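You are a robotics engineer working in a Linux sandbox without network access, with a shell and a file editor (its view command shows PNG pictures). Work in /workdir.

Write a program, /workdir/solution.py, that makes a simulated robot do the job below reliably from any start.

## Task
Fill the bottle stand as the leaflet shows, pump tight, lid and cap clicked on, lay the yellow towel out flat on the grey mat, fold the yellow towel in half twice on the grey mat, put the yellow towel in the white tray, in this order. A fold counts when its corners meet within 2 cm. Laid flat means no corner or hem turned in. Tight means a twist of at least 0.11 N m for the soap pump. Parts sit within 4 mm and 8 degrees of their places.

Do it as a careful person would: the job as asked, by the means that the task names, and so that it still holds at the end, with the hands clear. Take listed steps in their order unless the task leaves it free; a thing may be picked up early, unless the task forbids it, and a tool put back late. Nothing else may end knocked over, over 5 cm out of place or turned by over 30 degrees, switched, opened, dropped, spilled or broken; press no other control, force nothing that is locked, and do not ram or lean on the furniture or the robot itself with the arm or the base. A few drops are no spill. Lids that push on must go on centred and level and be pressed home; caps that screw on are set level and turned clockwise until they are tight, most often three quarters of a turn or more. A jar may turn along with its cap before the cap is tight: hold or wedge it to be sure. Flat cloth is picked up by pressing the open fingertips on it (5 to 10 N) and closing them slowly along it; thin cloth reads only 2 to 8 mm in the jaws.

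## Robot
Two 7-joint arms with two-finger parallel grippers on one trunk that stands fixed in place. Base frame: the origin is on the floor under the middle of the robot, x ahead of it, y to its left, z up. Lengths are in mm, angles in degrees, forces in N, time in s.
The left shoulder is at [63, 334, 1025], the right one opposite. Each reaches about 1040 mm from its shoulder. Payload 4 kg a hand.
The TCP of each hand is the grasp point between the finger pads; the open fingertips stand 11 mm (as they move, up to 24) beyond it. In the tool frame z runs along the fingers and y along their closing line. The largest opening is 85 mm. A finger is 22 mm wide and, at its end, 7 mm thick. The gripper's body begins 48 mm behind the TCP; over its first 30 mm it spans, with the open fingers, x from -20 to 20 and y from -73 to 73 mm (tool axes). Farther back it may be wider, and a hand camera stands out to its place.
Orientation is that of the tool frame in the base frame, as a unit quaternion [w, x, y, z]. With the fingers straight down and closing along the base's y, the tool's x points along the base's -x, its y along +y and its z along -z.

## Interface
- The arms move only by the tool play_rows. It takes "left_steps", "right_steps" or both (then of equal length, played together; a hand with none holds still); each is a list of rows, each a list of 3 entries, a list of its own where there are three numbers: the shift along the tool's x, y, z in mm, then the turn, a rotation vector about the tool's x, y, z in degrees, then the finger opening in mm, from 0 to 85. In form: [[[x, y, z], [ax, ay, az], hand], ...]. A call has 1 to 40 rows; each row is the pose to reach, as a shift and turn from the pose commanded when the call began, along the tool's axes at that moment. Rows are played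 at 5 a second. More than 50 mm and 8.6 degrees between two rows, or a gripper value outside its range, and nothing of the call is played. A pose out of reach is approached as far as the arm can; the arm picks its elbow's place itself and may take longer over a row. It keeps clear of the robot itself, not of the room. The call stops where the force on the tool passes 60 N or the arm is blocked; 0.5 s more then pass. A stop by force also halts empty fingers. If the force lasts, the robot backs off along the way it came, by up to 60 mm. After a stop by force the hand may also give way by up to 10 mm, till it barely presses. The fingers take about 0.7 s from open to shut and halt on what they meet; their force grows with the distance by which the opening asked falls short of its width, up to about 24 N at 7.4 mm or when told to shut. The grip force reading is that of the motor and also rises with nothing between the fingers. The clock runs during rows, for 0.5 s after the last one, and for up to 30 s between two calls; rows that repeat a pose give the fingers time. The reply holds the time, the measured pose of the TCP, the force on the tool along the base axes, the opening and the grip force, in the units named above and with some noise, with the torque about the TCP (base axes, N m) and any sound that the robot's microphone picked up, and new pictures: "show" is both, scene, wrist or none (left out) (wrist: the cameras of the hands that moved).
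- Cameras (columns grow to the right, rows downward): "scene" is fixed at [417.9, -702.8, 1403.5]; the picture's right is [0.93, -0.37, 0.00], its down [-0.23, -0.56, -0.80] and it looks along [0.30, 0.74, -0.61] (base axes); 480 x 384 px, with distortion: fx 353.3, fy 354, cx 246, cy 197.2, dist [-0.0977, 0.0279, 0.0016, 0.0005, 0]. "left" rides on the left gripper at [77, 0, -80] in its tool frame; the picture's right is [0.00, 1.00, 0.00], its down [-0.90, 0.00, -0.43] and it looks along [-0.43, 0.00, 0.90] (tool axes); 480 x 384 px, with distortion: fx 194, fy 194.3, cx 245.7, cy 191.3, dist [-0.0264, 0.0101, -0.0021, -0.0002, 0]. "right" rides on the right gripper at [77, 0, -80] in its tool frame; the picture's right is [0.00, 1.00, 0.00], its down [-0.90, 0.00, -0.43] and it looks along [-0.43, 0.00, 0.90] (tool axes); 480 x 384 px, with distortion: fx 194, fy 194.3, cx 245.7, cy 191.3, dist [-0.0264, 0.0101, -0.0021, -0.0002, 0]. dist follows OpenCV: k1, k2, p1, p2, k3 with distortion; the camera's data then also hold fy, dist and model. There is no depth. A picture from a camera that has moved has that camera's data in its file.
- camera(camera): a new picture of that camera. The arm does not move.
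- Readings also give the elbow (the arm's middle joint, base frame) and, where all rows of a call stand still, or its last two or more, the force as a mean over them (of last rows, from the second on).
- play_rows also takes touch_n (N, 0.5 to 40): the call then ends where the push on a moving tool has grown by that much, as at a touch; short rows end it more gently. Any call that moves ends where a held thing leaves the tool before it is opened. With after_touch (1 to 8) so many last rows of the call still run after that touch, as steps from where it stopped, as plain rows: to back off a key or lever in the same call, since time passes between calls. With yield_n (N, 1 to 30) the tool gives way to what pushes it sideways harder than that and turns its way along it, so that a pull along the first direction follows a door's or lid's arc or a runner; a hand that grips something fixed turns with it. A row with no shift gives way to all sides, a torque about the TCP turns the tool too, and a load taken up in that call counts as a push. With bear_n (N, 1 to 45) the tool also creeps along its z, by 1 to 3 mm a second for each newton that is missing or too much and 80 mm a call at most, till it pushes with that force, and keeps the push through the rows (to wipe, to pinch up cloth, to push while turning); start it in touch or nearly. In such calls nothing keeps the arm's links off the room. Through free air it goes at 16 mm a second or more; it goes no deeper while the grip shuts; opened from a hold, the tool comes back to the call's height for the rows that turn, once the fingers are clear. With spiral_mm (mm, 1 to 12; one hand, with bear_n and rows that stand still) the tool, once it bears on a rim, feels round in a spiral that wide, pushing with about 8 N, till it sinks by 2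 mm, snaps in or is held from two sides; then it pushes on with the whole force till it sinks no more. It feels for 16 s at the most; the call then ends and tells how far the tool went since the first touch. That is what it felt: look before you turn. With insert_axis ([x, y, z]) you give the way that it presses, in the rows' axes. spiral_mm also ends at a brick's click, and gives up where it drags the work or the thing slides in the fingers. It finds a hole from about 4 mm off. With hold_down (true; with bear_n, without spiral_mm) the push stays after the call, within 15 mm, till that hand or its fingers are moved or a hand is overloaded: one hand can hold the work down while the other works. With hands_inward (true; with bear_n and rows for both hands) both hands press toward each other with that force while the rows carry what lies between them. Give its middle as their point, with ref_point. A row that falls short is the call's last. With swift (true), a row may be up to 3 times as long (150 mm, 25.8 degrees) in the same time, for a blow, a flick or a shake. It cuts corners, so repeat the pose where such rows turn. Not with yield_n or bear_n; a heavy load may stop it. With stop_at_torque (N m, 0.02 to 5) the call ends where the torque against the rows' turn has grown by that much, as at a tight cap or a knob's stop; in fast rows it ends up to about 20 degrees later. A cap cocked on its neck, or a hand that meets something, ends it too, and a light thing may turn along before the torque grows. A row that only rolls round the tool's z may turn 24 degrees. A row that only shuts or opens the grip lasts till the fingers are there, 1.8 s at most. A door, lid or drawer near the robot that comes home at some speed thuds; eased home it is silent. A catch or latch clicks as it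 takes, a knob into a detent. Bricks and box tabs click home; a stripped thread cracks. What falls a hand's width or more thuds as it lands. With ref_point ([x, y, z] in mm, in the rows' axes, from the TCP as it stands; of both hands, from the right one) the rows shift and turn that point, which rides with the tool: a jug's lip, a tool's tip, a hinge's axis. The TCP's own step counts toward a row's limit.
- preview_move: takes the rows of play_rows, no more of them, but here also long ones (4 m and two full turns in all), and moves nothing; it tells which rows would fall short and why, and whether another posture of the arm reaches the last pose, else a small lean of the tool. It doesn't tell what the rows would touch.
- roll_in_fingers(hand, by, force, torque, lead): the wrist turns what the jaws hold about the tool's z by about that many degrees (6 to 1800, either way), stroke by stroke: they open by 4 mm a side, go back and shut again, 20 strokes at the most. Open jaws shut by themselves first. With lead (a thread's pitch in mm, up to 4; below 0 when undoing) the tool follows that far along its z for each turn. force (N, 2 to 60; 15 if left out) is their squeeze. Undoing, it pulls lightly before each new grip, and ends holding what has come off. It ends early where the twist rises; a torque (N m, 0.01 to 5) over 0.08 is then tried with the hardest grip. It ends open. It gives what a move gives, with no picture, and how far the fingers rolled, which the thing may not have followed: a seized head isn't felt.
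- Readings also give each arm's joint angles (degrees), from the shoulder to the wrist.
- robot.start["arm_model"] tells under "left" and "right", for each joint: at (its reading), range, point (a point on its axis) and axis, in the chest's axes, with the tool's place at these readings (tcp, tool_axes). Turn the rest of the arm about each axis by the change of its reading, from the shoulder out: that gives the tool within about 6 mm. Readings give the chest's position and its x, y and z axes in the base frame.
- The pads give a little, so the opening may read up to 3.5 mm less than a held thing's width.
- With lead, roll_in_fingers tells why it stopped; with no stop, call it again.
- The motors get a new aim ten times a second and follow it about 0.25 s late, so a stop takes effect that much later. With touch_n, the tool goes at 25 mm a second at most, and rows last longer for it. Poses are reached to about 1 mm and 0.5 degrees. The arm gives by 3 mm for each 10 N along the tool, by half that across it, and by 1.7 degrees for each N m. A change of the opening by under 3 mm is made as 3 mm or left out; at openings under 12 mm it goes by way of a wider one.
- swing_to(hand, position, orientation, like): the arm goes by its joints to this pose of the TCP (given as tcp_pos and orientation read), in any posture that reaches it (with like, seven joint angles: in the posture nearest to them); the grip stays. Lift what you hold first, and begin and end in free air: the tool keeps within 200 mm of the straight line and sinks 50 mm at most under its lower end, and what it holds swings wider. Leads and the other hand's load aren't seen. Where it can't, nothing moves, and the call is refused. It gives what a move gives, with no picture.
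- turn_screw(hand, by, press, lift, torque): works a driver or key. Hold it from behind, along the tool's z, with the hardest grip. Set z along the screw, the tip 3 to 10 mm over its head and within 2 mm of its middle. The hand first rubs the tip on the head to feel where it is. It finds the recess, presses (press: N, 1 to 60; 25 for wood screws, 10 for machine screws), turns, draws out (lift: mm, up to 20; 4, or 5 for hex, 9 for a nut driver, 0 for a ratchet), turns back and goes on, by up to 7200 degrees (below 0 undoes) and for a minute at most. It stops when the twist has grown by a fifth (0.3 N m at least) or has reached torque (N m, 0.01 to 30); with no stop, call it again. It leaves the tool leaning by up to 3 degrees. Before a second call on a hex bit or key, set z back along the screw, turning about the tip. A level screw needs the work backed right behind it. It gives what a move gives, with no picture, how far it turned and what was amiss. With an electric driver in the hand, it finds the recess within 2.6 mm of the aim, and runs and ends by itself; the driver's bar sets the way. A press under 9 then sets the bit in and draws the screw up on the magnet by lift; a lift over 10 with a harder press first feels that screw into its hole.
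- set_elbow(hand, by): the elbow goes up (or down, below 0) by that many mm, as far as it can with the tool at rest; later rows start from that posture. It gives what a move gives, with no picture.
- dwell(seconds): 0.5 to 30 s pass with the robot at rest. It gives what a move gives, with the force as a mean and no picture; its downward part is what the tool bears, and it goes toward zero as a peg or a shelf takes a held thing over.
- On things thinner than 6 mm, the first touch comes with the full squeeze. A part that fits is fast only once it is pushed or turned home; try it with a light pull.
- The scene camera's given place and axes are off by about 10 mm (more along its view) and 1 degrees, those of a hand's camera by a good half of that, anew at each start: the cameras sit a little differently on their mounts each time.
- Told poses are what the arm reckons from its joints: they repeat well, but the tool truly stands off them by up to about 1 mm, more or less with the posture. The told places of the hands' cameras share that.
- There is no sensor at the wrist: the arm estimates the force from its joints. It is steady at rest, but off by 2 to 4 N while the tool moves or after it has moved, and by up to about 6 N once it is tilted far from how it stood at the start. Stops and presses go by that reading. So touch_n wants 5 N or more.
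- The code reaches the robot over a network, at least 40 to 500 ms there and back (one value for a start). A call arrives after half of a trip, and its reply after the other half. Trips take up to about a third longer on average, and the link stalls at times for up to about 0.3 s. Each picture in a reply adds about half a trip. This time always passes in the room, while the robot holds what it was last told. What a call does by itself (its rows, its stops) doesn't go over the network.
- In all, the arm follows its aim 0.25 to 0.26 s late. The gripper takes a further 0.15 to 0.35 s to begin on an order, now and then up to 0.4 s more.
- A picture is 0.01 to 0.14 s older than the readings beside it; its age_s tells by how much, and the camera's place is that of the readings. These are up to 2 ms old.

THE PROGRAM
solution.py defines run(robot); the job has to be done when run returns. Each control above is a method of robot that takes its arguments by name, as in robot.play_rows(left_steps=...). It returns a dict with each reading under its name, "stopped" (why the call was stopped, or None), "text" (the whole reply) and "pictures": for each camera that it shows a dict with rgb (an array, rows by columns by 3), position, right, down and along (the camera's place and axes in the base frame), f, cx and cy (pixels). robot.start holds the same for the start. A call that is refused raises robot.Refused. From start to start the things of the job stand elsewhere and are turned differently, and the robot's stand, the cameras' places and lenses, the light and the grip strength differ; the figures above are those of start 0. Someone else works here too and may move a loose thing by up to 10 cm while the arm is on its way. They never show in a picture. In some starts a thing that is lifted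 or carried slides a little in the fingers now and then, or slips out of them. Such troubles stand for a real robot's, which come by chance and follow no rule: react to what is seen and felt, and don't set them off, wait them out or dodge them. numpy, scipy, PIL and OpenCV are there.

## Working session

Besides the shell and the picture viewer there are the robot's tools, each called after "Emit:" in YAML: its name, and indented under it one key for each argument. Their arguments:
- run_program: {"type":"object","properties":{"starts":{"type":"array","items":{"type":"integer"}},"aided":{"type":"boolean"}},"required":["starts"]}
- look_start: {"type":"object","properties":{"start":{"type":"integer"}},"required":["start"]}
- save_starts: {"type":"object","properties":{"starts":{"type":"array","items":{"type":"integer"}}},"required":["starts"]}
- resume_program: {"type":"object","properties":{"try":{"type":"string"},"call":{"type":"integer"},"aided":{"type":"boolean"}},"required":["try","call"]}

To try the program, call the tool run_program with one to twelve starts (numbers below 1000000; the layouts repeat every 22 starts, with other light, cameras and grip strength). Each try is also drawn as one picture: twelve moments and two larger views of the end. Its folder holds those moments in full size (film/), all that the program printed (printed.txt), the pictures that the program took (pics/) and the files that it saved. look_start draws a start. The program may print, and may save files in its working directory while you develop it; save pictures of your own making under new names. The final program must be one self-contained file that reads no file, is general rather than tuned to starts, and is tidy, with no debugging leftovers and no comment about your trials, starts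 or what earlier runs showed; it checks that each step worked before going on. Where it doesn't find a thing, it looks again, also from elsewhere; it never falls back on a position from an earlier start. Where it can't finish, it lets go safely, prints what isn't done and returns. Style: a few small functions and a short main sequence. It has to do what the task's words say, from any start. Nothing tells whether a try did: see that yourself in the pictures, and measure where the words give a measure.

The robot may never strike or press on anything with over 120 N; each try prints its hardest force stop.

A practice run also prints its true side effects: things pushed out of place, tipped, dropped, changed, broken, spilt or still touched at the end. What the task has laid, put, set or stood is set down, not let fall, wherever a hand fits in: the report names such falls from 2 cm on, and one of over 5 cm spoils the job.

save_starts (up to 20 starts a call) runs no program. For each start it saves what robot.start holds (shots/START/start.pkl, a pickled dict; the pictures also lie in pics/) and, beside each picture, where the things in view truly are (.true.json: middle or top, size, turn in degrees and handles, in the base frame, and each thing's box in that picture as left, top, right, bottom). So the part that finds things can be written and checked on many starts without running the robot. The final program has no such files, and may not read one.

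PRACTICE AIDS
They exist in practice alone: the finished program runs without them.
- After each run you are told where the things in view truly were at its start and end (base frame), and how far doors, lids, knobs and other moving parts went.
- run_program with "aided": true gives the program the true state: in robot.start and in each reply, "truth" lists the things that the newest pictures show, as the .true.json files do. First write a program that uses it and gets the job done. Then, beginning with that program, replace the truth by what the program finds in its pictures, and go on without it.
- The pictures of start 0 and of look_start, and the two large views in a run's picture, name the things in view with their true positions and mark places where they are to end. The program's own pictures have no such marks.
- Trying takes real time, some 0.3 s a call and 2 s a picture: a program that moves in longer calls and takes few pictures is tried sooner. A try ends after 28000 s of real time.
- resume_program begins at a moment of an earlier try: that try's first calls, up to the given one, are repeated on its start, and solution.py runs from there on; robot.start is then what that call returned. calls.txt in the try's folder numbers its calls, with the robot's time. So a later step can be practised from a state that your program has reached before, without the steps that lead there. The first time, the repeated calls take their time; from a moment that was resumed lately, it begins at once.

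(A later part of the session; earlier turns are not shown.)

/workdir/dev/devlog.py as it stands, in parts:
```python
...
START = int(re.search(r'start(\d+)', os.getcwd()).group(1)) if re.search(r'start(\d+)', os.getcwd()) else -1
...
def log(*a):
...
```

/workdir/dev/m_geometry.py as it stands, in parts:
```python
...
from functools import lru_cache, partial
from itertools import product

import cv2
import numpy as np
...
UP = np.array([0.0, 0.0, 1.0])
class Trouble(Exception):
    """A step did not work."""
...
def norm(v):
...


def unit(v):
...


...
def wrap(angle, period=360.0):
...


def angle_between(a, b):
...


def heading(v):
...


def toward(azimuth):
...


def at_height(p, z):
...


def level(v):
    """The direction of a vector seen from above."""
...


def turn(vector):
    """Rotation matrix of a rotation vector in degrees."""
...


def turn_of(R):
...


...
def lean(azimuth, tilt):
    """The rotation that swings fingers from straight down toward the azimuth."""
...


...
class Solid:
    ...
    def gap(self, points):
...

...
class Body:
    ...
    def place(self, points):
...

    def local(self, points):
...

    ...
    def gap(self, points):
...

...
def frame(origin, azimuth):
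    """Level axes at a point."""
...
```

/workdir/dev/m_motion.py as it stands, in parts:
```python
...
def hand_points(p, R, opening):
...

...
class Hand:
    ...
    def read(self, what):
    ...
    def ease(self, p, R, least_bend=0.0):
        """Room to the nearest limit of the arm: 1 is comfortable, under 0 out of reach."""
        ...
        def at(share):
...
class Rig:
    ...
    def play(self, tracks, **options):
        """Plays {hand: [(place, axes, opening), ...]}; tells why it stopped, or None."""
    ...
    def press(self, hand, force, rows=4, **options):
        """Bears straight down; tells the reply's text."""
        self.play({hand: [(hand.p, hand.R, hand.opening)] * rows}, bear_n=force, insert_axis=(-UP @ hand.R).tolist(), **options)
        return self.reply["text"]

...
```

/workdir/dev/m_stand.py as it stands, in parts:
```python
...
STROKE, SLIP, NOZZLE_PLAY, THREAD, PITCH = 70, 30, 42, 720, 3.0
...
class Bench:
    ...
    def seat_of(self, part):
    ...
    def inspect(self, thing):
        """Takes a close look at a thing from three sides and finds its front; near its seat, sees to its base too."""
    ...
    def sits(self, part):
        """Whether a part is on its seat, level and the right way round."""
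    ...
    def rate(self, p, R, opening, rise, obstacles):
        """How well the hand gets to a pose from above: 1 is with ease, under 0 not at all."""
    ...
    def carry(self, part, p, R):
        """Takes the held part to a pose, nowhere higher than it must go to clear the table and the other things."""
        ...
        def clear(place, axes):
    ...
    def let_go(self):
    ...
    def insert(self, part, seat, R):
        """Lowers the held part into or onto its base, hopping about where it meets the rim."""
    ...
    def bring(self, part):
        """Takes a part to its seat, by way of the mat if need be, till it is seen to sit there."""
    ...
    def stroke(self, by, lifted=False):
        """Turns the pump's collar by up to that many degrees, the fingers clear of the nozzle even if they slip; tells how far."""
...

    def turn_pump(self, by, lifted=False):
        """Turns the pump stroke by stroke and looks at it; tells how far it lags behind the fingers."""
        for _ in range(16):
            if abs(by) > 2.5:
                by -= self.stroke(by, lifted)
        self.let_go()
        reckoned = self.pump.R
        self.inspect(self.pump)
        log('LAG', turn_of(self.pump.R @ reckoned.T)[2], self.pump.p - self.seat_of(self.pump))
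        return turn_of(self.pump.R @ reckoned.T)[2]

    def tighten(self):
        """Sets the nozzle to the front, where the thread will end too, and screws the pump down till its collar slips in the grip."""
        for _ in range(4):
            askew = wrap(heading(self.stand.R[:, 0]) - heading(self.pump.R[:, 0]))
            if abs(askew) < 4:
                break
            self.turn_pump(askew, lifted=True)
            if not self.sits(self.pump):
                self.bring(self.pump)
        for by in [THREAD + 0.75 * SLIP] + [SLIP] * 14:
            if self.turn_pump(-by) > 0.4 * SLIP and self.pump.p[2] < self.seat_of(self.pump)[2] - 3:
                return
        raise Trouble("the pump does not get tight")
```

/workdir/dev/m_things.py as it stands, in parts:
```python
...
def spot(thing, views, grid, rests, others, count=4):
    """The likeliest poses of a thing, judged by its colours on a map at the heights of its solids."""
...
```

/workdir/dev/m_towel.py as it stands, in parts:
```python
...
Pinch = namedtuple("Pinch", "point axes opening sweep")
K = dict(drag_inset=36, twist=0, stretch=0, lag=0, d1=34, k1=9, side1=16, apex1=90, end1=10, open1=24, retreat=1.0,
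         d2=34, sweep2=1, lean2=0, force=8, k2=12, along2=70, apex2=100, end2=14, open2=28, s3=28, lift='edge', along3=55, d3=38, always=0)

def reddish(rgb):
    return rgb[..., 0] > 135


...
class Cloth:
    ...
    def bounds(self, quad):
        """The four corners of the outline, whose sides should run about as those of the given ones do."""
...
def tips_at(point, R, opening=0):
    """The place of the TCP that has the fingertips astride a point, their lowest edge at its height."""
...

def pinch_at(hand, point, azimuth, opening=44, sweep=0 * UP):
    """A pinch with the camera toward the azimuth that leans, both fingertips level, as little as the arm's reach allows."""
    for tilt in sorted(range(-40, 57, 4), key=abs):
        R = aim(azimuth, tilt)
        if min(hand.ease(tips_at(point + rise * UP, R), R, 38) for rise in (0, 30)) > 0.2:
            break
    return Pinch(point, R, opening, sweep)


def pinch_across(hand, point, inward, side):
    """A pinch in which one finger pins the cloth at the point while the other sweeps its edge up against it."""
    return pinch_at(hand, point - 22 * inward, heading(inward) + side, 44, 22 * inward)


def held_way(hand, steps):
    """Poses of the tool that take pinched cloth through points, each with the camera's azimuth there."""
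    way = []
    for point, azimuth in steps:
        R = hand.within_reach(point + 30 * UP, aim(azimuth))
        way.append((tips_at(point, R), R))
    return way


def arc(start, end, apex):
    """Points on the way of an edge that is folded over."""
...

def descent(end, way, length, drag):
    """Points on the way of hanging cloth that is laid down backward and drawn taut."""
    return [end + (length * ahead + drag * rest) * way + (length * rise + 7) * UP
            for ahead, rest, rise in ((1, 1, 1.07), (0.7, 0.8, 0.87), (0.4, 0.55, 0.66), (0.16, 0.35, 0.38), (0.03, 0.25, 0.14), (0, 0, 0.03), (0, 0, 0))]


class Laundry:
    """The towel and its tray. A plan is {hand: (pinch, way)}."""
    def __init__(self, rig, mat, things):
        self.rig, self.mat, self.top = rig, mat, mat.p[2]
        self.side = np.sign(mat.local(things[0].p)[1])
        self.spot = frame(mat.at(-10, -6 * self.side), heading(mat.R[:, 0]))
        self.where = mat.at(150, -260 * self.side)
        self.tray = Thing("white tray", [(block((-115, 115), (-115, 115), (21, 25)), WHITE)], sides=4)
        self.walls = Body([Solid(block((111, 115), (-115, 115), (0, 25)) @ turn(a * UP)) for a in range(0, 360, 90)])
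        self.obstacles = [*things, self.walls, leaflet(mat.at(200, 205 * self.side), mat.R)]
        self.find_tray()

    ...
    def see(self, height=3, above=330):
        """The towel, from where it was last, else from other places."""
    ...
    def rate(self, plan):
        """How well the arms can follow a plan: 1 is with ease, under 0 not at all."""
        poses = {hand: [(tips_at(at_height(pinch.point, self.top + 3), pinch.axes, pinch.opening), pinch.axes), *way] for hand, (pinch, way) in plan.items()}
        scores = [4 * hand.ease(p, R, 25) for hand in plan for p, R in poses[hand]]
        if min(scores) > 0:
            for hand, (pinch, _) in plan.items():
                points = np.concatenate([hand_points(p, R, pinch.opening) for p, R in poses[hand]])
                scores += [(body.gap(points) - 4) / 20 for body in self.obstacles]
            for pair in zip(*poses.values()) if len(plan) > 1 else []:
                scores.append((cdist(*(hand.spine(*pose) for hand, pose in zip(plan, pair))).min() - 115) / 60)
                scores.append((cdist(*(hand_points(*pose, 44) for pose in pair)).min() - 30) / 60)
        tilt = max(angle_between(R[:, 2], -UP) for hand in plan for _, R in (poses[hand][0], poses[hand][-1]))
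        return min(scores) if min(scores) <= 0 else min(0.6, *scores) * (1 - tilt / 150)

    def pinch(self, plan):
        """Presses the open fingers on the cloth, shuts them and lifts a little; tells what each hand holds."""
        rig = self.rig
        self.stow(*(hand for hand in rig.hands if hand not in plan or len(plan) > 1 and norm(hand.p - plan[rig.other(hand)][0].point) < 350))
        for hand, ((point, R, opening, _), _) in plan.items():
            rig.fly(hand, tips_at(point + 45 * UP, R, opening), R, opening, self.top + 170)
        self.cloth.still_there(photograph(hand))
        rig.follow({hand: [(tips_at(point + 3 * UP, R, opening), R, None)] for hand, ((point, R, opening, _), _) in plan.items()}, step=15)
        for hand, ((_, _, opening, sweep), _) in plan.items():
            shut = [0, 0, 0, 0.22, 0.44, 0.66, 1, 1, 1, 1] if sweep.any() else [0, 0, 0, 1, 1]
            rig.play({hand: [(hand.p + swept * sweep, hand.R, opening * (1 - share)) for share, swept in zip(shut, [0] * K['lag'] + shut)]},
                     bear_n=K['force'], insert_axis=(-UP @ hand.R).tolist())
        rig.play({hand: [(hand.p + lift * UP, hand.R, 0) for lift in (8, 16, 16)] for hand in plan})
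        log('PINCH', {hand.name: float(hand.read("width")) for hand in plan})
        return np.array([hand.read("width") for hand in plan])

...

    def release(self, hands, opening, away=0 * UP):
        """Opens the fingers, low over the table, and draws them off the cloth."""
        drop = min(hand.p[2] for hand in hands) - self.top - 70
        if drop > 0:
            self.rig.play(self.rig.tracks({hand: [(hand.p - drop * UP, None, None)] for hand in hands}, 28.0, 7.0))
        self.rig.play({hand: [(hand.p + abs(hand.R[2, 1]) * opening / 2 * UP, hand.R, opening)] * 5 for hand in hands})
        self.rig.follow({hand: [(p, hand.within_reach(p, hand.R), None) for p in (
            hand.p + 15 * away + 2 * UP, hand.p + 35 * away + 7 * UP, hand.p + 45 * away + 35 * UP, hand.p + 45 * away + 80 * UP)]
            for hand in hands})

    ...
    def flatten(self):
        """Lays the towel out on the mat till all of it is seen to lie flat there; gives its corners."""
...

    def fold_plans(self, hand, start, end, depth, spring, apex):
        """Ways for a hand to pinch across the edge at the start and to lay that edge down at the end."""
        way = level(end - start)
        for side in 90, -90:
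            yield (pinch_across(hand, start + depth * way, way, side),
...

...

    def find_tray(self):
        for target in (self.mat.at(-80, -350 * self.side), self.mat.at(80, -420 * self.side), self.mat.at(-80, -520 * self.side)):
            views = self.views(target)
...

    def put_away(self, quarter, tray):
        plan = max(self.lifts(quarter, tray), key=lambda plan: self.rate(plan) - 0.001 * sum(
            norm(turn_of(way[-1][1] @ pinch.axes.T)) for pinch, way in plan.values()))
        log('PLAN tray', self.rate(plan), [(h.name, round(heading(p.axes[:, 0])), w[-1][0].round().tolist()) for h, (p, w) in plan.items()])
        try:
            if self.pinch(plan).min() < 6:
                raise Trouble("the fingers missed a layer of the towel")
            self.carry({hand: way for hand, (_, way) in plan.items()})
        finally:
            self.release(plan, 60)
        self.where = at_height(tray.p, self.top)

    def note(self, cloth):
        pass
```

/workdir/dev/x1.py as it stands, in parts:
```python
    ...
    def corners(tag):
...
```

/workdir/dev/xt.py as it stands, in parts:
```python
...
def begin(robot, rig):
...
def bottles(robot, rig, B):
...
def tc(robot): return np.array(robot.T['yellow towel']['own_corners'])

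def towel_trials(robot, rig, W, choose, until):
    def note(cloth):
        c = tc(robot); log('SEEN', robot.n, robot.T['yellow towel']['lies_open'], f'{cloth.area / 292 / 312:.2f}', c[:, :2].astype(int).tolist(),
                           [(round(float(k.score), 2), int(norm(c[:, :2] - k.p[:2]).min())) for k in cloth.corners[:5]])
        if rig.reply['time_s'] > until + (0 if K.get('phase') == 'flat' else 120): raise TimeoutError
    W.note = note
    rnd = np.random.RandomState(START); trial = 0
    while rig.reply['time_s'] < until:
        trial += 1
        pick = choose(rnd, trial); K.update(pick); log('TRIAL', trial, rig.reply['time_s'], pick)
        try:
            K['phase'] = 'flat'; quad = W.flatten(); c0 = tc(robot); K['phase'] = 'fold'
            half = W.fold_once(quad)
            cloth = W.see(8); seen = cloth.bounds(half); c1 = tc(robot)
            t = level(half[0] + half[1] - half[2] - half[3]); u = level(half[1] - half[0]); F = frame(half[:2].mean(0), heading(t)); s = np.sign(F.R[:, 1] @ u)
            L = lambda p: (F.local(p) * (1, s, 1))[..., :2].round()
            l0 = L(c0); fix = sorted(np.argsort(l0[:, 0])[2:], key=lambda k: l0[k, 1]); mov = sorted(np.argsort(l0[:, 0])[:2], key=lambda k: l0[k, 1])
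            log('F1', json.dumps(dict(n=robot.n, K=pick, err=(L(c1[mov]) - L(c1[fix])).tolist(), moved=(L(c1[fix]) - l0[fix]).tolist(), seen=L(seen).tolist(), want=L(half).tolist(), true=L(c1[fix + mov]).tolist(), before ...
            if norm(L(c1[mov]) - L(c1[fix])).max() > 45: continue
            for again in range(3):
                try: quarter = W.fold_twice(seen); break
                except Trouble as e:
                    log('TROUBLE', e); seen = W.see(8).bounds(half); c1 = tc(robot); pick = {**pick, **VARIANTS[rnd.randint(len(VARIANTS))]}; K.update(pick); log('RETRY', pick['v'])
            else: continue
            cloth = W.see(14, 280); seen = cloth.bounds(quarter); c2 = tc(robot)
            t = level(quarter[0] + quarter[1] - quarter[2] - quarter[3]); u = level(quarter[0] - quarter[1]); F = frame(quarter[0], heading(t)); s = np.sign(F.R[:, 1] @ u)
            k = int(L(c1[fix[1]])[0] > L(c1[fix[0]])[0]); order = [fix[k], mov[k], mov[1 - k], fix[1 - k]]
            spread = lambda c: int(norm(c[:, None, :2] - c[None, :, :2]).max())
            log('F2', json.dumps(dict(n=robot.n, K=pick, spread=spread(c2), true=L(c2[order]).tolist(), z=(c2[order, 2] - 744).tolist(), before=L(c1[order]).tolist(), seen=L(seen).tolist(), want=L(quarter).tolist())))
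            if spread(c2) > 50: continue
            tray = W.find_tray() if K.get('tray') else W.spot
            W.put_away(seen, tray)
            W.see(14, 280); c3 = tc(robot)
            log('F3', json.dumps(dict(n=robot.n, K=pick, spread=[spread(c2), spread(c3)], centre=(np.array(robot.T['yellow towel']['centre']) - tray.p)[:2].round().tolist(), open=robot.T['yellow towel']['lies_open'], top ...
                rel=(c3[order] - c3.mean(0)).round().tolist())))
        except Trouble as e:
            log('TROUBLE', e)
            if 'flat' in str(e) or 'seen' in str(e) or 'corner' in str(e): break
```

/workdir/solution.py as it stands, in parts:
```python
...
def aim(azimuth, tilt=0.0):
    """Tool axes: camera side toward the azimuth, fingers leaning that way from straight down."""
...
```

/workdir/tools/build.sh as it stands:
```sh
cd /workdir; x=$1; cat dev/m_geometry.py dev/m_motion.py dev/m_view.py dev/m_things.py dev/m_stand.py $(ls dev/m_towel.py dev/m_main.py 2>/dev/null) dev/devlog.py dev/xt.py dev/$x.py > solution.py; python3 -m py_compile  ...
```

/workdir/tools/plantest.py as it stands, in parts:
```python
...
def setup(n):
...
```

```bash
cd /workdir; python3 - <<'E'
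s=open('dev/m_stand.py').read()
s=s[:s.index('    def turn_pump(self')]+'''    def turn_pump(self, by, lifted=False):
        """Turns the pump stroke by stroke and looks at it; tells how far the fingers turned and how far it lags behind them."""
        turned = 0.0
        with suppress(Trouble):
            for _ in range(16):
                if abs(by - turned) > 2.5:
                    turned += self.stroke(by - turned, lifted)
        self.let_go()
        reckoned = self.pump.R
        self.inspect(self.pump)
        log('LAG', turned, turn_of(self.pump.R @ reckoned.T)[2], self.pump.p - self.seat_of(self.pump))
        return turned, turn_of(self.pump.R @ reckoned.T)[2]

    def tighten(self):
        """Sets the nozzle to the front, where the thread will end too, and screws the pump down till its collar slips in the grip."""
        for _ in range(4):
            askew = wrap(heading(self.stand.R[:, 0]) - heading(self.pump.R[:, 0]))
            if abs(askew) > 3.5:
                self.turn_pump(askew, lifted=True)
            if not self.sits(self.pump):
                self.bring(self.pump)
        left = THREAD + 0.75 * SLIP
        for _ in range(14):
            turned, lag = self.turn_pump(-max(left, SLIP))
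            left += turned + lag
            if lag > 0.4 * SLIP and self.pump.p[2] < self.seat_of(self.pump)[2] - 4:
                return
        raise Trouble("the pump does not get tight")
'''
open('dev/m_stand.py','w').write(s)

s=open('dev/m_towel.py').read()
def rep(a,b):
    global s
    assert s.count(a)==1,(a,s.count(a)); s=s.replace(a,b)
rep(s[s.index('K = dict('):s.index('def reddish')],'''K = dict(drag_inset=36, twist=0, stretch=1, lag=1, d1=34, k1=6, side1=16, apex1=90, end1=16, open1=24, mode1='retreat', shear=8,
         d2=34, lean2=7, force=8, k2=-12, along2=60, apex2=100, end2=20, open2=28, mode2='retreat', s3=28, lift='spine', high=1, d3=38, always=0, lean3=0)


''')
rep('''def pinch_across(hand, point, inward, side):
    """A pinch in which one finger pins the cloth at the point while the other sweeps its edge up against it."""
    return pinch_at(hand, point - 22 * inward, heading(inward) + side, 44, 22 * inward)
''','''def pinch_across(hand, point, inward, side, opening=44, tilt=0):
    """A pinch in which one finger pins the cloth at the point while the other, lower by a tilt, sweeps its edge up against it."""
    pinch = pinch_at(hand, point - opening / 2 * inward, heading(inward) + side, opening, opening / 2 * inward)
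    return pinch._replace(axes=lean(heading(inward), tilt) @ pinch.axes)
''')
rep('''    def pinch(self, plan):
        """Presses''','''    def pinch(self, plan, force=8, height=3):
        """Presses''')
rep("tips_at(point + 3 * UP, R, opening), R, None)]","tips_at(point + height * UP, R, opening), R, None)]")
rep("bear_n=K['force']","bear_n=force")
rep('''        log('PINCH', {hand.name: float(hand.read("width")) for hand in plan})
''','''        log('PINCH', {hand.name: float(hand.read("width")) for hand in plan}); self.phase('pinched')
''')
rep('''    def release(self, hands, opening, away=0 * UP):''','''    def release(self, hands, opening, away=0 * UP, mode='retreat'):''')
rep('''        self.rig.play({hand: [(hand.p + abs(hand.R[2, 1]) * opening / 2 * UP, hand.R, opening)] * 5 for hand in hands})
''','''        self.phase('carried')
        if mode == 'pinned':
            shares = [0, 0, 0.25, 0.5, 0.75, 1, 1, 1, 1, 1]
            self.rig.play({hand: [(hand.p + shift * opening / 2 * (away + abs(hand.R[2, 1]) * UP), hand.R, share * opening)
                                  for shift, share in zip(shares, shares[2:])] for hand in hands})
        else:
            self.rig.play({hand: [(hand.p + abs(hand.R[2, 1]) * opening / 2 * UP, hand.R, opening)] * 5 for hand in hands})
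        self.phase('opened')
        away = away * (mode == 'retreat')
''')
rep(s[s.index('    def fold_plans('):s.index('    def find_tray(')],'''    def fold_plans(self, hand, start, end, depth, spring, apex, tilt=0):
        """Ways for a hand to pinch across the edge at the start and to lay that edge down at the end."""
        way = level(end - start)
        for side in 90, -90:
            yield (pinch_across(hand, start + depth * way, way, side, 44, tilt),
                   held_way(hand, [(p, heading(way) + side) for p in arc(start + depth * way, end - spring * way, apex)]))

    def first_fold(self, quad, shear=0 * UP):
        """The best plan that lays the first two corners on the other two, and its worth."""
        a, b, c, d = quad
        inset, way = K['side1'] * level(b - a), level(c + d - a - b)
        plans = [dict(zip(self.rig.hands, pair)) for pair in product(*(
            list(self.fold_plans(hand, start + side * inset, end + side * inset + shear + K['end1'] * UP, K['d1'], K['d1'] - K['k1'], K['apex1']))
            for hand, start, end, side in zip(self.rig.hands, (a, b), (d, c), (1, -1))))]
        return max(((self.rate(plan) * (1.2 + 0.2 * way @ self.spot.R[:, 0]), plan) for plan in plans), key=itemgetter(0))

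    def second_fold(self, half):
        """The best plan that lays the first corner of the halved towel on the second, and its worth, the way to the tray counted."""
        a, b, c, d = half
        inset, onward = K['along2'] * level(c + d - a - b), self.best_lift(halved(half[[0, 3, 2, 1]])[[1, 0, 3, 2]][[1, 0, 3, 2]], self.tray)[0]
        plans = [{hand: part} for hand in self.rig.hands
                 for part in self.fold_plans(hand, a + inset, b + inset + K['end2'] * UP, K['d2'], K['d2'] - K['k2'], K['apex2'], K['lean2'])]
        return max(((min(self.rate(plan), 0.3) + min(onward, 0.3) + 0.1 * self.rate(plan) + 0.05 * level(b - a) @ level(self.mat.p - self.tray.p), plan)
                    for plan in plans), key=itemgetter(0))

    def fold(self, plan, least, opening, mode, height=3):
        pinch = next(iter(plan.values()))[0]
        log('PLAN fold', self.rate(plan), heading(pinch.sweep), [(h.name, round(heading(p.axes[:, 0])), round(angle_between(p.axes[:, 2], -UP)), round(angle_between(w[-1][1][:, 2], -UP))) for h, (p, w) in plan.items()])
        if self.rate(plan) < -0.1:
            raise Trouble("the towel does not lie within reach")
        try:
            if self.pinch(plan, K['force'], height).min() < least:
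                raise Trouble("the fingers missed a layer of the towel")
            self.carry({hand: way for hand, (_, way) in plan.items()})
        finally:
            self.release(plan, opening, level(pinch.sweep), mode)

    def fold_once(self, quad):
        """Folds the flat towel with both hands; gives the corners that should now bound it, the next to be moved first."""
        quad = max((np.roll(quad[::step], k, 0) for k, step in product(range(4), (1, -1))), key=lambda turned: self.first_fold(turned)[0])
        half = max((halved(quad), halved(quad)[[1, 0, 3, 2]]), key=lambda turned: self.second_fold(turned)[0])
        self.fold(self.first_fold(quad, K['shear'] * level(half[1] - half[0]))[1], 2, K['open1'], K['mode1'])
        self.where = half.mean(0)
        return half

    def fold_twice(self, half):
        """Folds the halved towel with one hand; gives the corners that should now bound it, the towel's own first."""
        self.fold(self.second_fold(half)[1], 6, K['open2'], K['mode2'], 6)
        quarter = halved(half[[0, 3, 2, 1]])
        self.where = quarter.mean(0)
        return quarter

    def unfold(self, quad):
        """Takes the top layer at the side between the first two corners and lays it back over the opposite side."""
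        edge, crease = quad[:2].mean(0), quad[2:].mean(0)
        way = level(crease - edge)
        for depth, force in ((30, 5), (42, 5), (55, 4), (36, 7)):
            start = edge + depth * way
            plan = max(({hand: (pinch_at(hand, start, heading(way) + side), held_way(hand, [(p, heading(way) + side) for p in arc(
                start, 2 * crease - start + 35 * way + 14 * UP, 110)]))} for hand, side in product(self.rig.hands, (0, 180, 90, -90))), key=self.rate)
            good = 2 < self.pinch(plan, force, 8).min() < K.get('most', 6)
            with suppress(Trouble):
                if good:
                    self.carry({hand: way for hand, (_, way) in plan.items()})
            self.release(plan, 44, way * good)
            if good:
                self.where = crease
                return np.array([2 * quad[3] - quad[0], quad[0], quad[1], 2 * quad[2] - quad[1]])
        raise Trouble("the top layer is not to be had")

    def lifts(self, quarter, tray):
        """Plans that take the folded towel by its last crease and lay it in the tray."""
        along, inward = level(quarter[1] - quarter[0]), level(quarter[0] + quarter[1] - quarter[2] - quarter[3])
        if K['lift'] == 'corner':
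            inward = unit(along - inward)
            point, length = quarter[0] + K['s3'] * inward, 212 - K['s3']
            pinches = [(hand, pinch_at(hand, point, azimuth, 85)) for hand, azimuth in product(self.rig.hands, (heading(inward), heading(-inward)))]
        elif K['lift'] == 'edge':
            inward = -inward
            point, length = quarter[0] + 50 * along + K['d3'] * inward, 150 - K['d3']
            pinches = [(hand, pinch_across(hand, point, inward, side, 54, 16)) for hand, side in product(self.rig.hands, (90, -90))]
        else:
            point, length = quarter[2:].mean(0) + K['d3'] * inward, 160 - K['d3']
            pinches = [(hand, pinch_across(hand, point, inward, side, K['d3'] + 18, K['lean3'])) for hand, side in product(self.rig.hands, (90, -90))]
        held = frame(quarter.mean(0), heading(inward)).local(point) * (1, 1, 0)
        for (hand, pinch), azimuth in product(pinches, range(0, 360, 90)):
            way = tray.R @ toward(azimuth + 45 * (K['lift'] == 'corner'))
            twist, end = wrap(heading(way) - heading(inward)), frame(at_height(tray.p, self.top + 10), heading(way)).place(held)
            if K['high']:
                down = descent(end, way, length, K.get('drag3', 15))
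                lifted, top = point + 0.6 * length * inward + (length + 50) * UP, at_height(down[0], self.top + length + 50)
                steps = [(point + 15 * inward + 60 * UP, 0), (lifted, 0), *((lifted + (top - lifted) * s, s) for s in (0.25, 0.5, 0.75, 1, 1, 1)), *((p, 1) for p in down)]
            else:
                lifted, entry = point - 20 * inward + 65 * UP, end + 190 * way + 62 * UP
                steps = [(lifted, 0), *((lifted + (entry - lifted) * s, s) for s in (0.33, 0.66, 1)), (end + 60 * way + 50 * UP, 1),
                         (end - 8 * way + 25 * UP, 1), (end + 7 * UP, 1), (end + 7 * UP, 1)]
            yield abs(twist), {hand: (pinch, held_way(hand, [(p, heading(pinch.axes[:, 0]) + share * twist) for p, share in steps]))}

    def best_lift(self, quarter, tray):
        return max(((self.rate(plan) - twist / 500, plan) for twist, plan in self.lifts(quarter, tray)), key=itemgetter(0))

''')
rep("self.best_lift(halved(half[[0, 3, 2, 1]])[[1, 0, 3, 2]][[1, 0, 3, 2]], self.tray)[0]","self.best_lift(halved(half[[0, 3, 2, 1]]), self.tray)[0]")
rep('''def descent(end''','''def halved(quad):
    """The corners that bound a cloth once its first two are laid on the other two; those come first."""
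    a, b, c, d = quad
    return np.array([d, c, (b + c) / 2, (a + d) / 2])


def descent(end''')
rep(s[s.index('    def put_away('):],'''    def put_away(self, quarter, tray):
        """Lays the folded towel in the tray; gives the corners that should now bound it."""
        worth, plan = self.best_lift(quarter, tray)
        (hand, (pinch, way)), = plan.items()
        twist = heading(turn_of(way[-1][1] @ pinch.axes.T) * 0 + way[-1][1][:, 0]) - heading(pinch.axes[:, 0])
        log('PLAN tray', worth, self.rate(plan), hand.name, round(heading(pinch.axes[:, 0])), round(angle_between(pinch.axes[:, 2], -UP)), round(wrap(twist)), way[-1][0].round().tolist())
        try:
            if self.pinch(plan, K.get('force3', 8), 10).min() < K.get('least3', 5):
                raise Trouble("the fingers missed a layer of the towel")
            self.carry({hand: way})
        finally:
            self.release(plan, pinch.opening, -turn(twist * UP) @ unit(pinch.sweep), K.get('mode3', 'up'))
        self.where = at_height(tray.p, self.top)
        return self.where + (quarter - quarter.mean(0)) @ turn(twist * UP).T

    def note(self, cloth):
        pass

    def phase(self, tag):
        pass
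''')
open('dev/m_towel.py','w').write(s)
s=open('dev/m_geometry.py').read()
s=s.replace('from itertools import product\n','from itertools import product\nfrom operator import itemgetter\n'); open('dev/m_geometry.py','w').write(s)
E
cat tools/plantest.py; cat tools/tw.py
```

```text
import sys,time,types; sys.path.insert(0,'/workdir/tools')
from ortho import *
ns['log']=lambda *a: print('   ',*a) if a[0][:4]=='PLAN' else None; globals().update(ns)
class Stop(Exception): pass
def setup(n):
    s,T=shot(n); rig=Rig(types.SimpleNamespace(start=s))
    mat=frame(T['grey mat']['top'],T['grey mat']['yaw']+90)
    things=make_things(); stand,soap,jar,gargle,cap,lid,pump,holder=things
    stand.p=at_height(mat.at(45,323),740); stand.R=mat.R
    for t,o in ((soap,(0,65,6)),(jar,(0,-2.5,6)),(gargle,(0,-69,6)),(cap,(0,-69,74)),(pump,(0,65,95))): t.p=stand.place(np.array(o,float)); t.R=mat.R
    Laundry.find_tray=lambda s: None; W=Laundry(rig,mat,[stand,soap,jar,gargle,cap,pump]); W.walls.p=W.tray.p=at_height(T['white tray']['top'],740); W.walls.R=W.tray.R=turn(T['white tray']['yaw']*UP)
    return W,T
def stop(plan): raise Stop
if __name__=='__main__':
  for run,n in (('4',43),('13',38),('18',24),('18',35),('18',83),('13',113),('4',65),('4',79),('13',147),('13',54),('13',215),('13',280),('18',313)):
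    W,T=setup(int(run)); cl,_=cloth_of('019_start'+run,n); W.see=lambda *a: cl; W.pinch=stop; K['always']=1; t0=time.time(); print(run,n)
    try: W.flatten()
    except Stop: print('    %.1f s'%(time.time()-t0))
  for n in (0,5,18):
    W,T=setup(n); print('START',n)
    quad=np.array([W.spot.at(a*146,b*156,3) for a,b in ((-1,-1),(1,-1),(1,1),(-1,1))])
    W.pinch=lambda plan: np.array([9.]); W.release=lambda *a: None; W.carry=lambda ways: print('      ',[(h.name,w[-1][0].round().tolist(),round(angle_between(w[-1][1][:,2],-UP))) for h,w in ways.items()])
    t0=time.time(); half=W.fold_once(quad)
    for K['lift'] in 'edge','corner':
        qu=W.fold_twice(half); W.put_away(qu,W.tray)
    print('    %.1f s'%(time.time()-t0))
import sys, re, json
run = sys.argv[1]
for st in sys.argv[2:]:
    out = []
    for l in open(f'/workdir/runs/{run}_start{st}/log.txt'):
        w = l.split()
        if not w: continue
        if w[0] == 'TRIAL': out.append(f'\n T{w[1]}@{float(w[2]):.0f}')
        elif w[0] == 'SEEN': out.append(f'[{w[1]}:{w[2]}]')
        elif w[0] == 'PLAN': out.append(w[1][0].upper() + w[1][-1])
        elif w[0] == 'PINCH': out.append('(' + ','.join(re.findall(r'[\d.]+', l)) + ')')
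        elif w[0] == 'STRETCH' and w[2] == 'True': out.append('taut')
        elif w[0] == 'TROUBLE': out.append('!' + ' '.join(w[1:])[-22:] + '!')
        elif w[0] == 'RETRY': out.append('v' + w[1])
        elif w[0] in ('F1', 'F2', 'F3'):
            d = json.loads(l[3:]); I = lambda x: str([[int(v) for v in r] for r in x]).replace(' ', '')
            out.append({'F1': lambda: f"F1 err{I(d['err'])} mv{I(d['moved'])}", 'F2': lambda: f"F2 s={d['spread']} {I(d['true'])}", 'F3': lambda: f"F3 s={d['spread']} c={d['centre']} top={d['top']}"}[w[0]]())
        elif w[0].startswith('Traceback'): out.append('CRASH')
    print('==', st, ' '.join(out))
```

```bash
cd /workdir; python3 - <<'E'
s=open('dev/m_towel.py').read()
def rep(a,b):
    global s
    assert s.count(a)==1,(a,s.count(a)); s=s.replace(a,b)
rep("heading(turn_of(way[-1][1] @ pinch.axes.T) * 0 + way[-1][1][:, 0])","heading(way[-1][1][:, 0])")
rep("K.get('force3', 8), 10)","K.get('force3', 8), 3 if K['lift'] != 'spine' else 13)")
open('dev/m_towel.py','w').write(s)
s=open('dev/xt.py').read()
s=s[:s.index('def towel_trials')]+'''def towel_trials(robot, rig, W, choose, until):
    P = {}
    def note(cloth):
        c = tc(robot); log('SEEN', robot.n, robot.T['yellow towel']['lies_open'], f'{cloth.area / 292 / 312:.2f}', c[:, :2].astype(int).tolist(),
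                           [(round(float(k.score), 2), int(norm(c[:, :2] - k.p[:2]).min())) for k in cloth.corners[:5]])
    def phase(tag):
        if K.get('phase') == 'fold': robot.camera(camera='scene'); P[tag] = tc(robot)
    def check():
        if rig.reply['time_s'] > until: raise TimeoutError
    W.phase = phase; W.note = lambda cloth: (note(cloth), K.get('phase') == 'flat' and check())
    rnd = np.random.RandomState(START); trial = 0
    spread = lambda c: int(norm(c[:, None, :2] - c[None, :, :2]).max())
    def local(origin, x, y):
        F = frame(at_height(origin, 744), heading(x)); s = np.sign(F.R[:, 1] @ y)
        return lambda p: (F.local(np.asarray(p)) * (1, s, 1)).round().astype(int)
    def dump(tag, L, order, states, **more):
        log(tag, json.dumps(dict(n=robot.n, t=rig.reply['time_s'], **more, **{k: L(c[order]).tolist() for k, c in states.items()})))
    while True:
        trial += 1
        pick = choose(rnd, trial); K.update(pick); log('TRIAL', trial, rig.reply['time_s'], pick)
        try:
            K['phase'] = 'flat'; quad = W.flatten(); c0 = tc(robot); K['phase'] = 'fold'; P.clear()
            want = W.fold_once(quad)
            half = W.see(8).bounds(want); c1 = tc(robot)
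            L = local(want[:2].mean(0), want[0] + want[1] - want[2] - want[3], want[1] - want[0])
            l0 = L(c0); fix = sorted(np.argsort(l0[:, 0])[2:], key=lambda k: l0[k, 1]); mov = sorted(np.argsort(l0[:, 0])[:2], key=lambda k: l0[k, 1])
            hem = {mov[0], mov[1]} in ({0, 1}, {2, 3})
            dump('F1', L, fix + mov, dict(before=c0, **P, after=c1), v=pick['v1'], hem=bool(hem), seen=L(half)[:, :2].tolist(), want=L(want)[:, :2].tolist(), ids=[int(k) for k in mov])
            if norm(c1[mov] - c1[fix]).max() > 45: continue
            for round2 in range(pick['twice']):
                check()
                for again in range(3):
                    two = choose(rnd, trial + round2 + again); K.update({k: v for k, v in two.items() if k[-1] == '2'}); P.clear(); K['phase'] = 'fold'
                    try: want = W.fold_twice(half); break
                    except Trouble as e:
                        log('TROUBLE', e); half = W.see(8).bounds(half); c1 = tc(robot)
                else: break
                quarter = W.see(14, 280).bounds(want); c2 = tc(robot)
                L = local(want[0], want[0] + want[1] - want[2] - want[3], want[0] - want[1])
                k = int(L(c1[fix[1]])[0] > L(c1[fix[0]])[0]); order = [fix[k], mov[k], mov[1 - k], fix[1 - k]]
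                dump('F2', L, order, dict(before=c1, **P, after=c2), v=two['v2'], spread=spread(c2), seen=L(quarter)[:, :2].tolist(), want=L(want)[:, :2].tolist())
                if spread(c2) > 50: raise Trouble('bad second fold')
                K['phase'] = 'move'
                for move, lift in enumerate(pick['moves'] if round2 == 0 else []):
                    check(); K.update(LIFTS[lift])
                    goal = W.tray if move % 2 == 0 else frame(W.mat.at(-20, 75 * W.side), heading(W.mat.R[:, 0]))
                    before = local(c2.mean(0), quarter[0] + quarter[1] - quarter[2] - quarter[3], quarter[0] - quarter[1])(c2[order])
                    try: want = W.put_away(quarter, goal)
                    except Trouble as e: log('TROUBLE', e); want = quarter
                    quarter = W.see(14, 280).bounds(want); s0, c2 = spread(c2), tc(robot)
                    dump('F3', local(c2.mean(0), quarter[0] + quarter[1] - quarter[2] - quarter[3], quarter[0] - quarter[1]), order, dict(after=c2), v=lift, spread=[s0, spread(c2)], before=before.tolist(),
                         off=goal.local(np.array(robot.T['yellow towel']['centre']))[:2].round().tolist(), top=robot.T['yellow towel']['top_z'], size=norm(quarter - np.roll(quarter, 1, 0)).round().tolist())
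                    if spread(c2) > 50: raise Trouble('bad move')
                if abs(W.mat.local(quarter.mean(0))[:2]).max() > 170: raise Trouble('off the mat')
                check(); K['most'] = 8.5; want = W.unfold(quarter); half = W.see(8).bounds(want); c1 = tc(robot)
                log('UNFOLD2', norm(c1[mov] - c1[fix]).round().tolist(), robot.T['yellow towel']['lies_open'])
                if norm(c1[mov] - c1[fix]).max() > 45 or norm(c1[fix[0]] - c1[fix[1]]) < 250: raise Trouble('not a half')
            check(); K['most'] = 6; K['phase'] = 'move'; W.unfold(half); log('UNFOLD1')
        except Trouble as e:
            log('TROUBLE', e)
            if 'flat' in str(e) or 'seen' in str(e) or 'corner' in str(e): break
'''
open('dev/xt.py','w').write(s)
open('dev/x12.py','w').write('''
V1 = dict(A=dict(end1=16, open1=24, mode1='retreat'), B=dict(end1=16, open1=44, mode1='up'), C=dict(end1=3, open1=50, mode1='pinned'), D=dict(end1=26, open1=30, mode1='retreat'))
V2 = dict(A=dict(end2=20, open2=28, mode2='retreat', lean2=7, along2=70), B=dict(end2=28, open2=44, mode2='up', lean2=11, along2=50),
          C=dict(end2=8, open2=54, mode2='pinned', lean2=11, along2=50), D=dict(end2=26, open2=34, mode2='retreat', lean2=9, along2=45))
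BASE = dict(lift='spine', high=1, d3=38, lean3=0, force3=8, least3=5, mode3='up', drag3=15)
LIFTS = {k: {**BASE, **v} for k, v in dict(hang={}, wipe=dict(drag3=50), drag=dict(high=0), deep=dict(d3=50, lean3=8, drag3=50), pin=dict(mode3='pinned', high=0, d3=30),
                                           edge=dict(lift='edge', d3=38, least3=6), corner=dict(lift='corner')).items()}
ONCE = (0, 8, 3, 18)
MOVES = {14: 'hang wipe deep edge', 16: 'wipe hang drag edge', 5: 'drag deep pin corner', 21: 'pin wipe hang edge', 2: 'deep hang wipe edge', 7: 'drag wipe edge hang'}
def choose(r, trial):
    k = (ONCE + tuple(MOVES)).index(START) + trial
    return {**V1['ABCD'[k % 4]], **V2['ABCD'[(k + k // 4) % 4]], 'v1': 'ABCD'[k % 4], 'v2': 'ABCD'[(k + k // 4) % 4], 'twice': 0 if START in ONCE else 3, 'moves': MOVES.get(START, '').split()}

def job(robot, rig):
    mat, B = begin(robot, rig)
    if START in (28, 34): return bottles(robot, rig, B)
    towel_trials(robot, rig, Laundry(rig, mat, [B.stand]), choose, 560)
''')
s=open('tools/plantest.py').read()
s=s[:s.index("if __name__")]+'''if __name__=='__main__':
  for n in (0,5,18,2):
    W,T=setup(n); print('START',n,W.tray.p,T['white tray']['yaw'])
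    quad=np.array([W.spot.at(a*146,b*156,3) for a,b in ((-1,-1),(1,-1),(1,1),(-1,1))])
    W.pinch=lambda plan,*a: np.array([5.5 if a and a[0]<6 else 9.]); W.release=lambda *a: None; W.carry=lambda ways: print('      ',[(h.name,w[-1][0].round().tolist(),round(angle_between(w[-1][1][:,2],-UP))) for h,w in ways.items()])
    t0=time.time(); K.update(lift='spine',high=1); half=W.fold_once(quad); qu=W.fold_twice(half); print('    %.1f s'%(time.time()-t0))
    for K['lift'],K['high'] in ('spine',1),('spine',0),('edge',1):
        q2=W.put_away(qu,W.tray); 
    K.update(lift='spine',high=1); q3=W.put_away(q2,frame(W.mat.at(-20,75),heading(W.mat.R[:,0]))); h=W.unfold(q3); W.unfold(half)
'''
open('tools/plantest.py','w').write(s)
E
python3 tools/plantest.py
```

```text
START 0 [ 632. -280.  740.] -87.0
    PLAN fold 0.528 1.5693548047489851 [('left', 92, 0, 10), ('right', 92, 0, 18)]
       [('left', [819.0, 230.0, 787.0], 10), ('right', [816.0, -44.0, 787.0], 18)]
    PLAN fold 0.4559999999999999 90.0 [('right', 178, 17, 36)]
       [('right', [787.0, 185.0, 791.0], 36)]
    2.4 s
    PLAN tray 0.482 0.488 right 0 28 3 [634.0, -320.0, 785.0]
       [('right', [634.0, -320.0, 785.0], 0)]
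    PLAN tray 0.482 0.488 right 0 28 3 [634.0, -320.0, 785.0]
       [('right', [634.0, -320.0, 785.0], 0)]
    PLAN tray 0.42902654690528663 0.43502654690528664 left 2 18 5 [656.0, -232.0, 786.0]
       [('left', [656.0, -232.0, 786.0], 20)]
    PLAN tray 0.023308764074725163 0.03281191444336838 right 5 0 -5 [700.0, 122.0, 786.0]
       [('right', [700.0, 122.0, 786.0], 12)]
       [('left', [690.0, -77.0, 782.0], 6)]
       [('left', [554.0, 84.0, 785.0], 0)]
START 5 [ 626. -435.  740.] -91.0
    PLAN fold 0.52 1.5693548047489851 [('left', -88, 0, 20), ('right', 92, 0, 10)]
       [('left', [815.0, 25.0, 787.0], 20), ('right', [819.0, -248.0, 787.0], 10)]
    PLAN fold 0.5359999999999999 90.0 [('right', -1, 11, 16)]
       [('right', [794.0, -9.0, 793.0], 16)]
    2.3 s
    PLAN tray 0.55 0.552 right 0 12 -1 [625.0, -475.0, 785.0]
       [('right', [625.0, -475.0, 785.0], 0)]
    PLAN tray 0.55 0.552 right 0 12 -1 [625.0, -475.0, 785.0]
       [('right', [625.0, -475.0, 785.0], 0)]
    PLAN tray -0.09301717636417232 0.08498282363582767 left 6 25 83 [578.0, -407.0, 785.0]
       [('left', [578.0, -407.0, 785.0], 38)]
    PLAN tray 0.006521709921298037 0.021057393743629273 right -97 0 7 [733.0, -34.0, 785.0]
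       [('right', [733.0, -34.0, 785.0], 4)]
       [('left', [916.0, -36.0, 777.0], 48)]
       [('left', [554.0, -116.0, 785.0], 0)]
START 18 [ 182. -719.  740.] -138.0
    PLAN fold 0.4205698595068304 -136.46880071438582 [('left', -46, 16, 30), ('right', -46, 0, 0)]
       [('left', [303.0, -497.0, 788.0], 30), ('right', [484.0, -687.0, 787.0], 0)]
    PLAN fold 0.572 135.0 [('right', -135, 7, 0)]
       [('right', [349.0, -507.0, 791.0], 0)]
    2.1 s
    PLAN tray 0.5939999999999999 0.6 right -135 0 -3 [205.0, -745.0, 785.0]
       [('right', [205.0, -745.0, 785.0], 0)]
    PLAN tray 0.4260000000000001 0.6 right -135 0 87 [208.0, -696.0, 785.0]
       [('right', [208.0, -696.0, 785.0], 0)]
    PLAN tray -5.42912253812934 -5.4231225381293395 right 42 20 -3 [138.0, -712.0, 785.0]
       [('right', [138.0, -712.0, 785.0], 0)]
    PLAN tray 0.2939999999999964 0.29999999999999644 right 42 0 3 [563.0, -471.0, 785.0]
       [('right', [563.0, -471.0, 785.0], 0)]
       [('right', [696.0, -604.0, 782.0], 0)]
       [('right', [602.0, -396.0, 785.0], 0)]
START 2 [ 645. -245.  740.] -90.0
    PLAN fold 0.528 1.5693548047489851 [('left', 92, 0, 10), ('right', 92, 0, 18)]
       [('left', [819.0, 230.0, 787.0], 10), ('right', [816.0, -44.0, 787.0], 18)]
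    PLAN fold 0.45599999999999996 90.0 [('right', 178, 17, 36)]
       [('right', [787.0, 185.0, 791.0], 36)]
    2.4 s
    PLAN tray 0.496 0.496 left 0 12 3 [646.0, -277.0, 786.0]
       [('left', [646.0, -277.0, 786.0], 26)]
    PLAN tray 0.496 0.496 left 180 12 3 [646.0, -277.0, 786.0]
       [('left', [646.0, -277.0, 786.0], 26)]
    PLAN tray 0.44171926301152176 0.44171926301152176 left 2 18 1 [671.0, -199.0, 786.0]
       [('left', [671.0, -199.0, 786.0], 18)]
    PLAN tray 0.03146428403054196 0.03433848635437047 right 1 0 -2 [699.0, 121.0, 786.0]
       [('right', [699.0, 121.0, 786.0], 14)]
       [('left', [689.0, -77.0, 782.0], 8)]
       [('left', [554.0, 84.0, 785.0], 0)]
```

```bash
cd /workdir; cat > /tmp/t.py <<'E'
import sys; sys.path.insert(0,'/workdir/tools')
from plantest import *
W,T=setup(0)
quad=np.array([W.spot.at(a*146,b*156,3) for a,b in ((-1,-1),(-1,1),(1,1),(1,-1))])
for half in (halved(quad),halved(quad)[[1,0,3,2]]):
  a,b,c,d=half; inset=60*level(c+d-a-b); print(a,b)
  for hand in W.rig.hands:
    for pinch,way in W.fold_plans(hand,a+inset,b+inset+20*UP,34,46,100,7):
        poses=[(tips_at(at_height(pinch.point,747),pinch.axes,44),pinch.axes),*way]
        pts=np.concatenate([hand_points(p,R,44) for p,R in poses])
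        print(hand.name,round(heading(pinch.axes[:,0])),round(W.rate({hand:(pinch,way)}),2),[round(hand.ease(p,R,25),2) for p,R in poses],[round(angle_between(R[:,2],-UP)) for p,R in poses],[round(b.gap(pts)) for b in W.obstacles])
E
python3 /tmp/t.py
```

```text
[851. -72. 747.] [851. 240. 747.]
left 177 -0.99 [np.float64(-0.25), np.float64(0.32), np.float64(0.36), np.float64(0.23), np.float64(0.09), np.float64(0.03)] [25, 18, 16, 12, 8, 6] [62, 187, 119, 66, 64, 197, 34, 103]
left -3 -0.99 [np.float64(-0.25), np.float64(0.32), np.float64(0.36), np.float64(0.23), np.float64(0.28), np.float64(0.33)] [25, 18, 16, 12, 8, 6] [62, 187, 119, 66, 64, 197, 34, 94]
right 178 0.46 [np.float64(0.35), np.float64(0.28), np.float64(0.3), np.float64(0.45), np.float64(0.56), np.float64(0.48)] [17, 16, 22, 28, 34, 36] [83, 224, 154, 94, 98, 227, 37, 101]
right -2 0.46 [1.0, np.float64(0.28), np.float64(0.3), np.float64(0.45), np.float64(0.56), np.float64(0.48)] [17, 16, 22, 28, 34, 36] [83, 224, 154, 94, 98, 227, 37, 101]
[851. 240. 747.] [851. -72. 747.]
left 0 0.45 [np.float64(0.4), np.float64(0.18), np.float64(0.13), np.float64(0.25), np.float64(0.44), np.float64(0.29)] [8, 6, 10, 14, 18, 18] [24, 144, 77, 25, 22, 155, 81, 81]
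left 170 -27.39 [np.float64(-6.85), np.float64(0.05), np.float64(0.13), np.float64(0.25), np.float64(0.44), np.float64(0.29)] [56, 6, 10, 14, 18, 18] [24, 147, 109, 60, 63, 169, 81, -32]
right 10 -1.94 [np.float64(-0.49), np.float64(0.61), np.float64(0.45), np.float64(0.3), np.float64(0.34), np.float64(0.19)] [56, 36, 30, 24, 18, 14] [17, 147, 85, 29, 33, 160, 65, 110]
right 170 -43.14 [np.float64(-10.79), np.float64(0.61), np.float64(0.45), np.float64(0.3), np.float64(0.34), np.float64(0.19)] [56, 36, 30, 24, 18, 14] [24, 147, 109, 60, 63, 169, 65, -32]
```

```bash
cd /workdir; python3 - <<'E'
s=open('dev/m_towel.py').read()
def rep(a,b):
    global s
    assert s.count(a)==1,(a,s.count(a)); s=s.replace(a,b)
rep('''def pinch_at(hand, point, azimuth, opening=44, sweep=0 * UP):
    """A pinch with the camera toward the azimuth that leans, both fingertips level, as little as the arm's reach allows."""
    for tilt in sorted(range(-40, 57, 4), key=abs):
        R = aim(azimuth, tilt)
''','''def pinch_at(hand, point, azimuth, opening=44, sweep=0 * UP, slant=0):
    """A pinch with the camera toward the azimuth that leans that way as little as the arm's reach allows."""
    for tilt in sorted(range(-40, 57, 4), key=abs):
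        R = lean(heading(sweep), slant) @ aim(azimuth, tilt)
''')
rep(s[s.index('def pinch_across'):s.index('def held_way')],'''def pinch_across(hand, point, inward, side, opening=44, slant=0):
    """A pinch in which one finger pins the cloth at the point while the other, lower by the slant, sweeps its edge up against it."""
    return pinch_at(hand, point - opening / 2 * inward, heading(inward) + side, opening, opening / 2 * inward, slant)


''')
rep("min(self.rate(plan), 0.3) + min(onward, 0.3) + 0.1 * self.rate(plan) + 0.05 * level(b - a) @ level(self.mat.p - self.tray.p)","self.rate(plan) + min(onward, 0.3) + 0.05 * level(b - a) @ level(self.mat.p - self.tray.p)")
rep("return min(scores) if min(scores) <= 0 else min(0.6, *scores) * (1 - tilt / 150)","return min(scores) if min(scores) <= 0 else min(0.4, *scores) * (1 - tilt / 100)")
rep("min(onward, 0.3)","min(onward, 0.2)")
rep("mat.at(-10, -6 * self.side)","mat.at(-15, -6 * self.side)")
open('dev/m_towel.py','w').write(s)
E
python3 tools/plantest.py | grep -v "^       "; sh tools/build.sh x12; python3 -c "import ast;ast.parse(open('solution.py').read())"; python3 -m pyflakes solution.py 2>/dev/null | head
```

```text
START 0 [ 632. -280.  740.] -87.0
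    PLAN fold 0.32800000000000007 1.5693548047489851 [('left', 92, 0, 8), ('right', 92, 0, 18)]
    PLAN fold 0.2848283352600417 90.0 [('left', -4, 29, 4)]
    2.3 s
    PLAN tray 0.282 0.288 right 0 28 3 [634.0, -320.0, 785.0]
    PLAN tray 0.282 0.288 right 0 28 3 [634.0, -320.0, 785.0]
    PLAN tray 0.314 0.32 left 1 16 5 [656.0, -232.0, 786.0]
    PLAN tray 0.021792291433102663 0.031318057830694274 right 5 0 -5 [700.0, 122.0, 786.0]
START 5 [ 626. -435.  740.] -91.0
    PLAN fold 0.32800000000000007 1.5693548047489851 [('left', -88, 0, 18), ('right', 92, 0, 10)]
    PLAN fold 0.336 90.0 [('right', 0, 8, 16)]
    2.3 s
    PLAN tray 0.36600000000000005 0.36800000000000005 right 0 8 -1 [625.0, -475.0, 785.0]
    PLAN tray 0.36600000000000005 0.36800000000000005 right 0 8 -1 [625.0, -475.0, 785.0]
    PLAN tray 0.03209806766733203 0.03409806766733203 right 10 35 -1 [650.0, -395.0, 785.0]
    PLAN tray 0.047999999999998696 0.04999999999999858 right -1 0 1 [695.0, -75.0, 785.0]
START 18 [ 182. -719.  740.] -138.0
    PLAN fold 0.288 -136.46880071438582 [('left', -46, 12, 28), ('right', -46, 0, 0)]
    PLAN fold 0.372 135.00000000000003 [('right', -135, 7, 0)]
    2.1 s
    PLAN tray 0.394 0.4 right -135 0 -3 [205.0, -745.0, 785.0]
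    PLAN tray 0.22600000000000003 0.4 right -135 0 87 [208.0, -696.0, 785.0]
    PLAN tray 0.2524270459491947 0.2584270459491947 right 35 35 -3 [138.0, -712.0, 785.0]
    PLAN tray 0.2940000000000007 0.3000000000000007 right -138 0 3 [563.0, -471.0, 785.0]
START 2 [ 645. -245.  740.] -90.0
    PLAN fold 0.32800000000000007 1.5693548047489851 [('left', 92, 0, 10), ('right', -88, 0, 18)]
    PLAN fold 0.2692917002022422 90.0 [('left', -4, 33, 6)]
    2.3 s
    PLAN tray 0.288 0.288 right 0 28 0 [645.0, -285.0, 785.0]
    PLAN tray 0.296 0.296 left 180 12 3 [646.0, -277.0, 786.0]
    PLAN tray 0.27608199025804336 0.27608199025804336 left 2 18 1 [671.0, -199.0, 786.0]
    PLAN tray 0.029696861938772884 0.032571064262601396 right 1 0 -2 [699.0, 121.0, 786.0]
1804 solution.py
```

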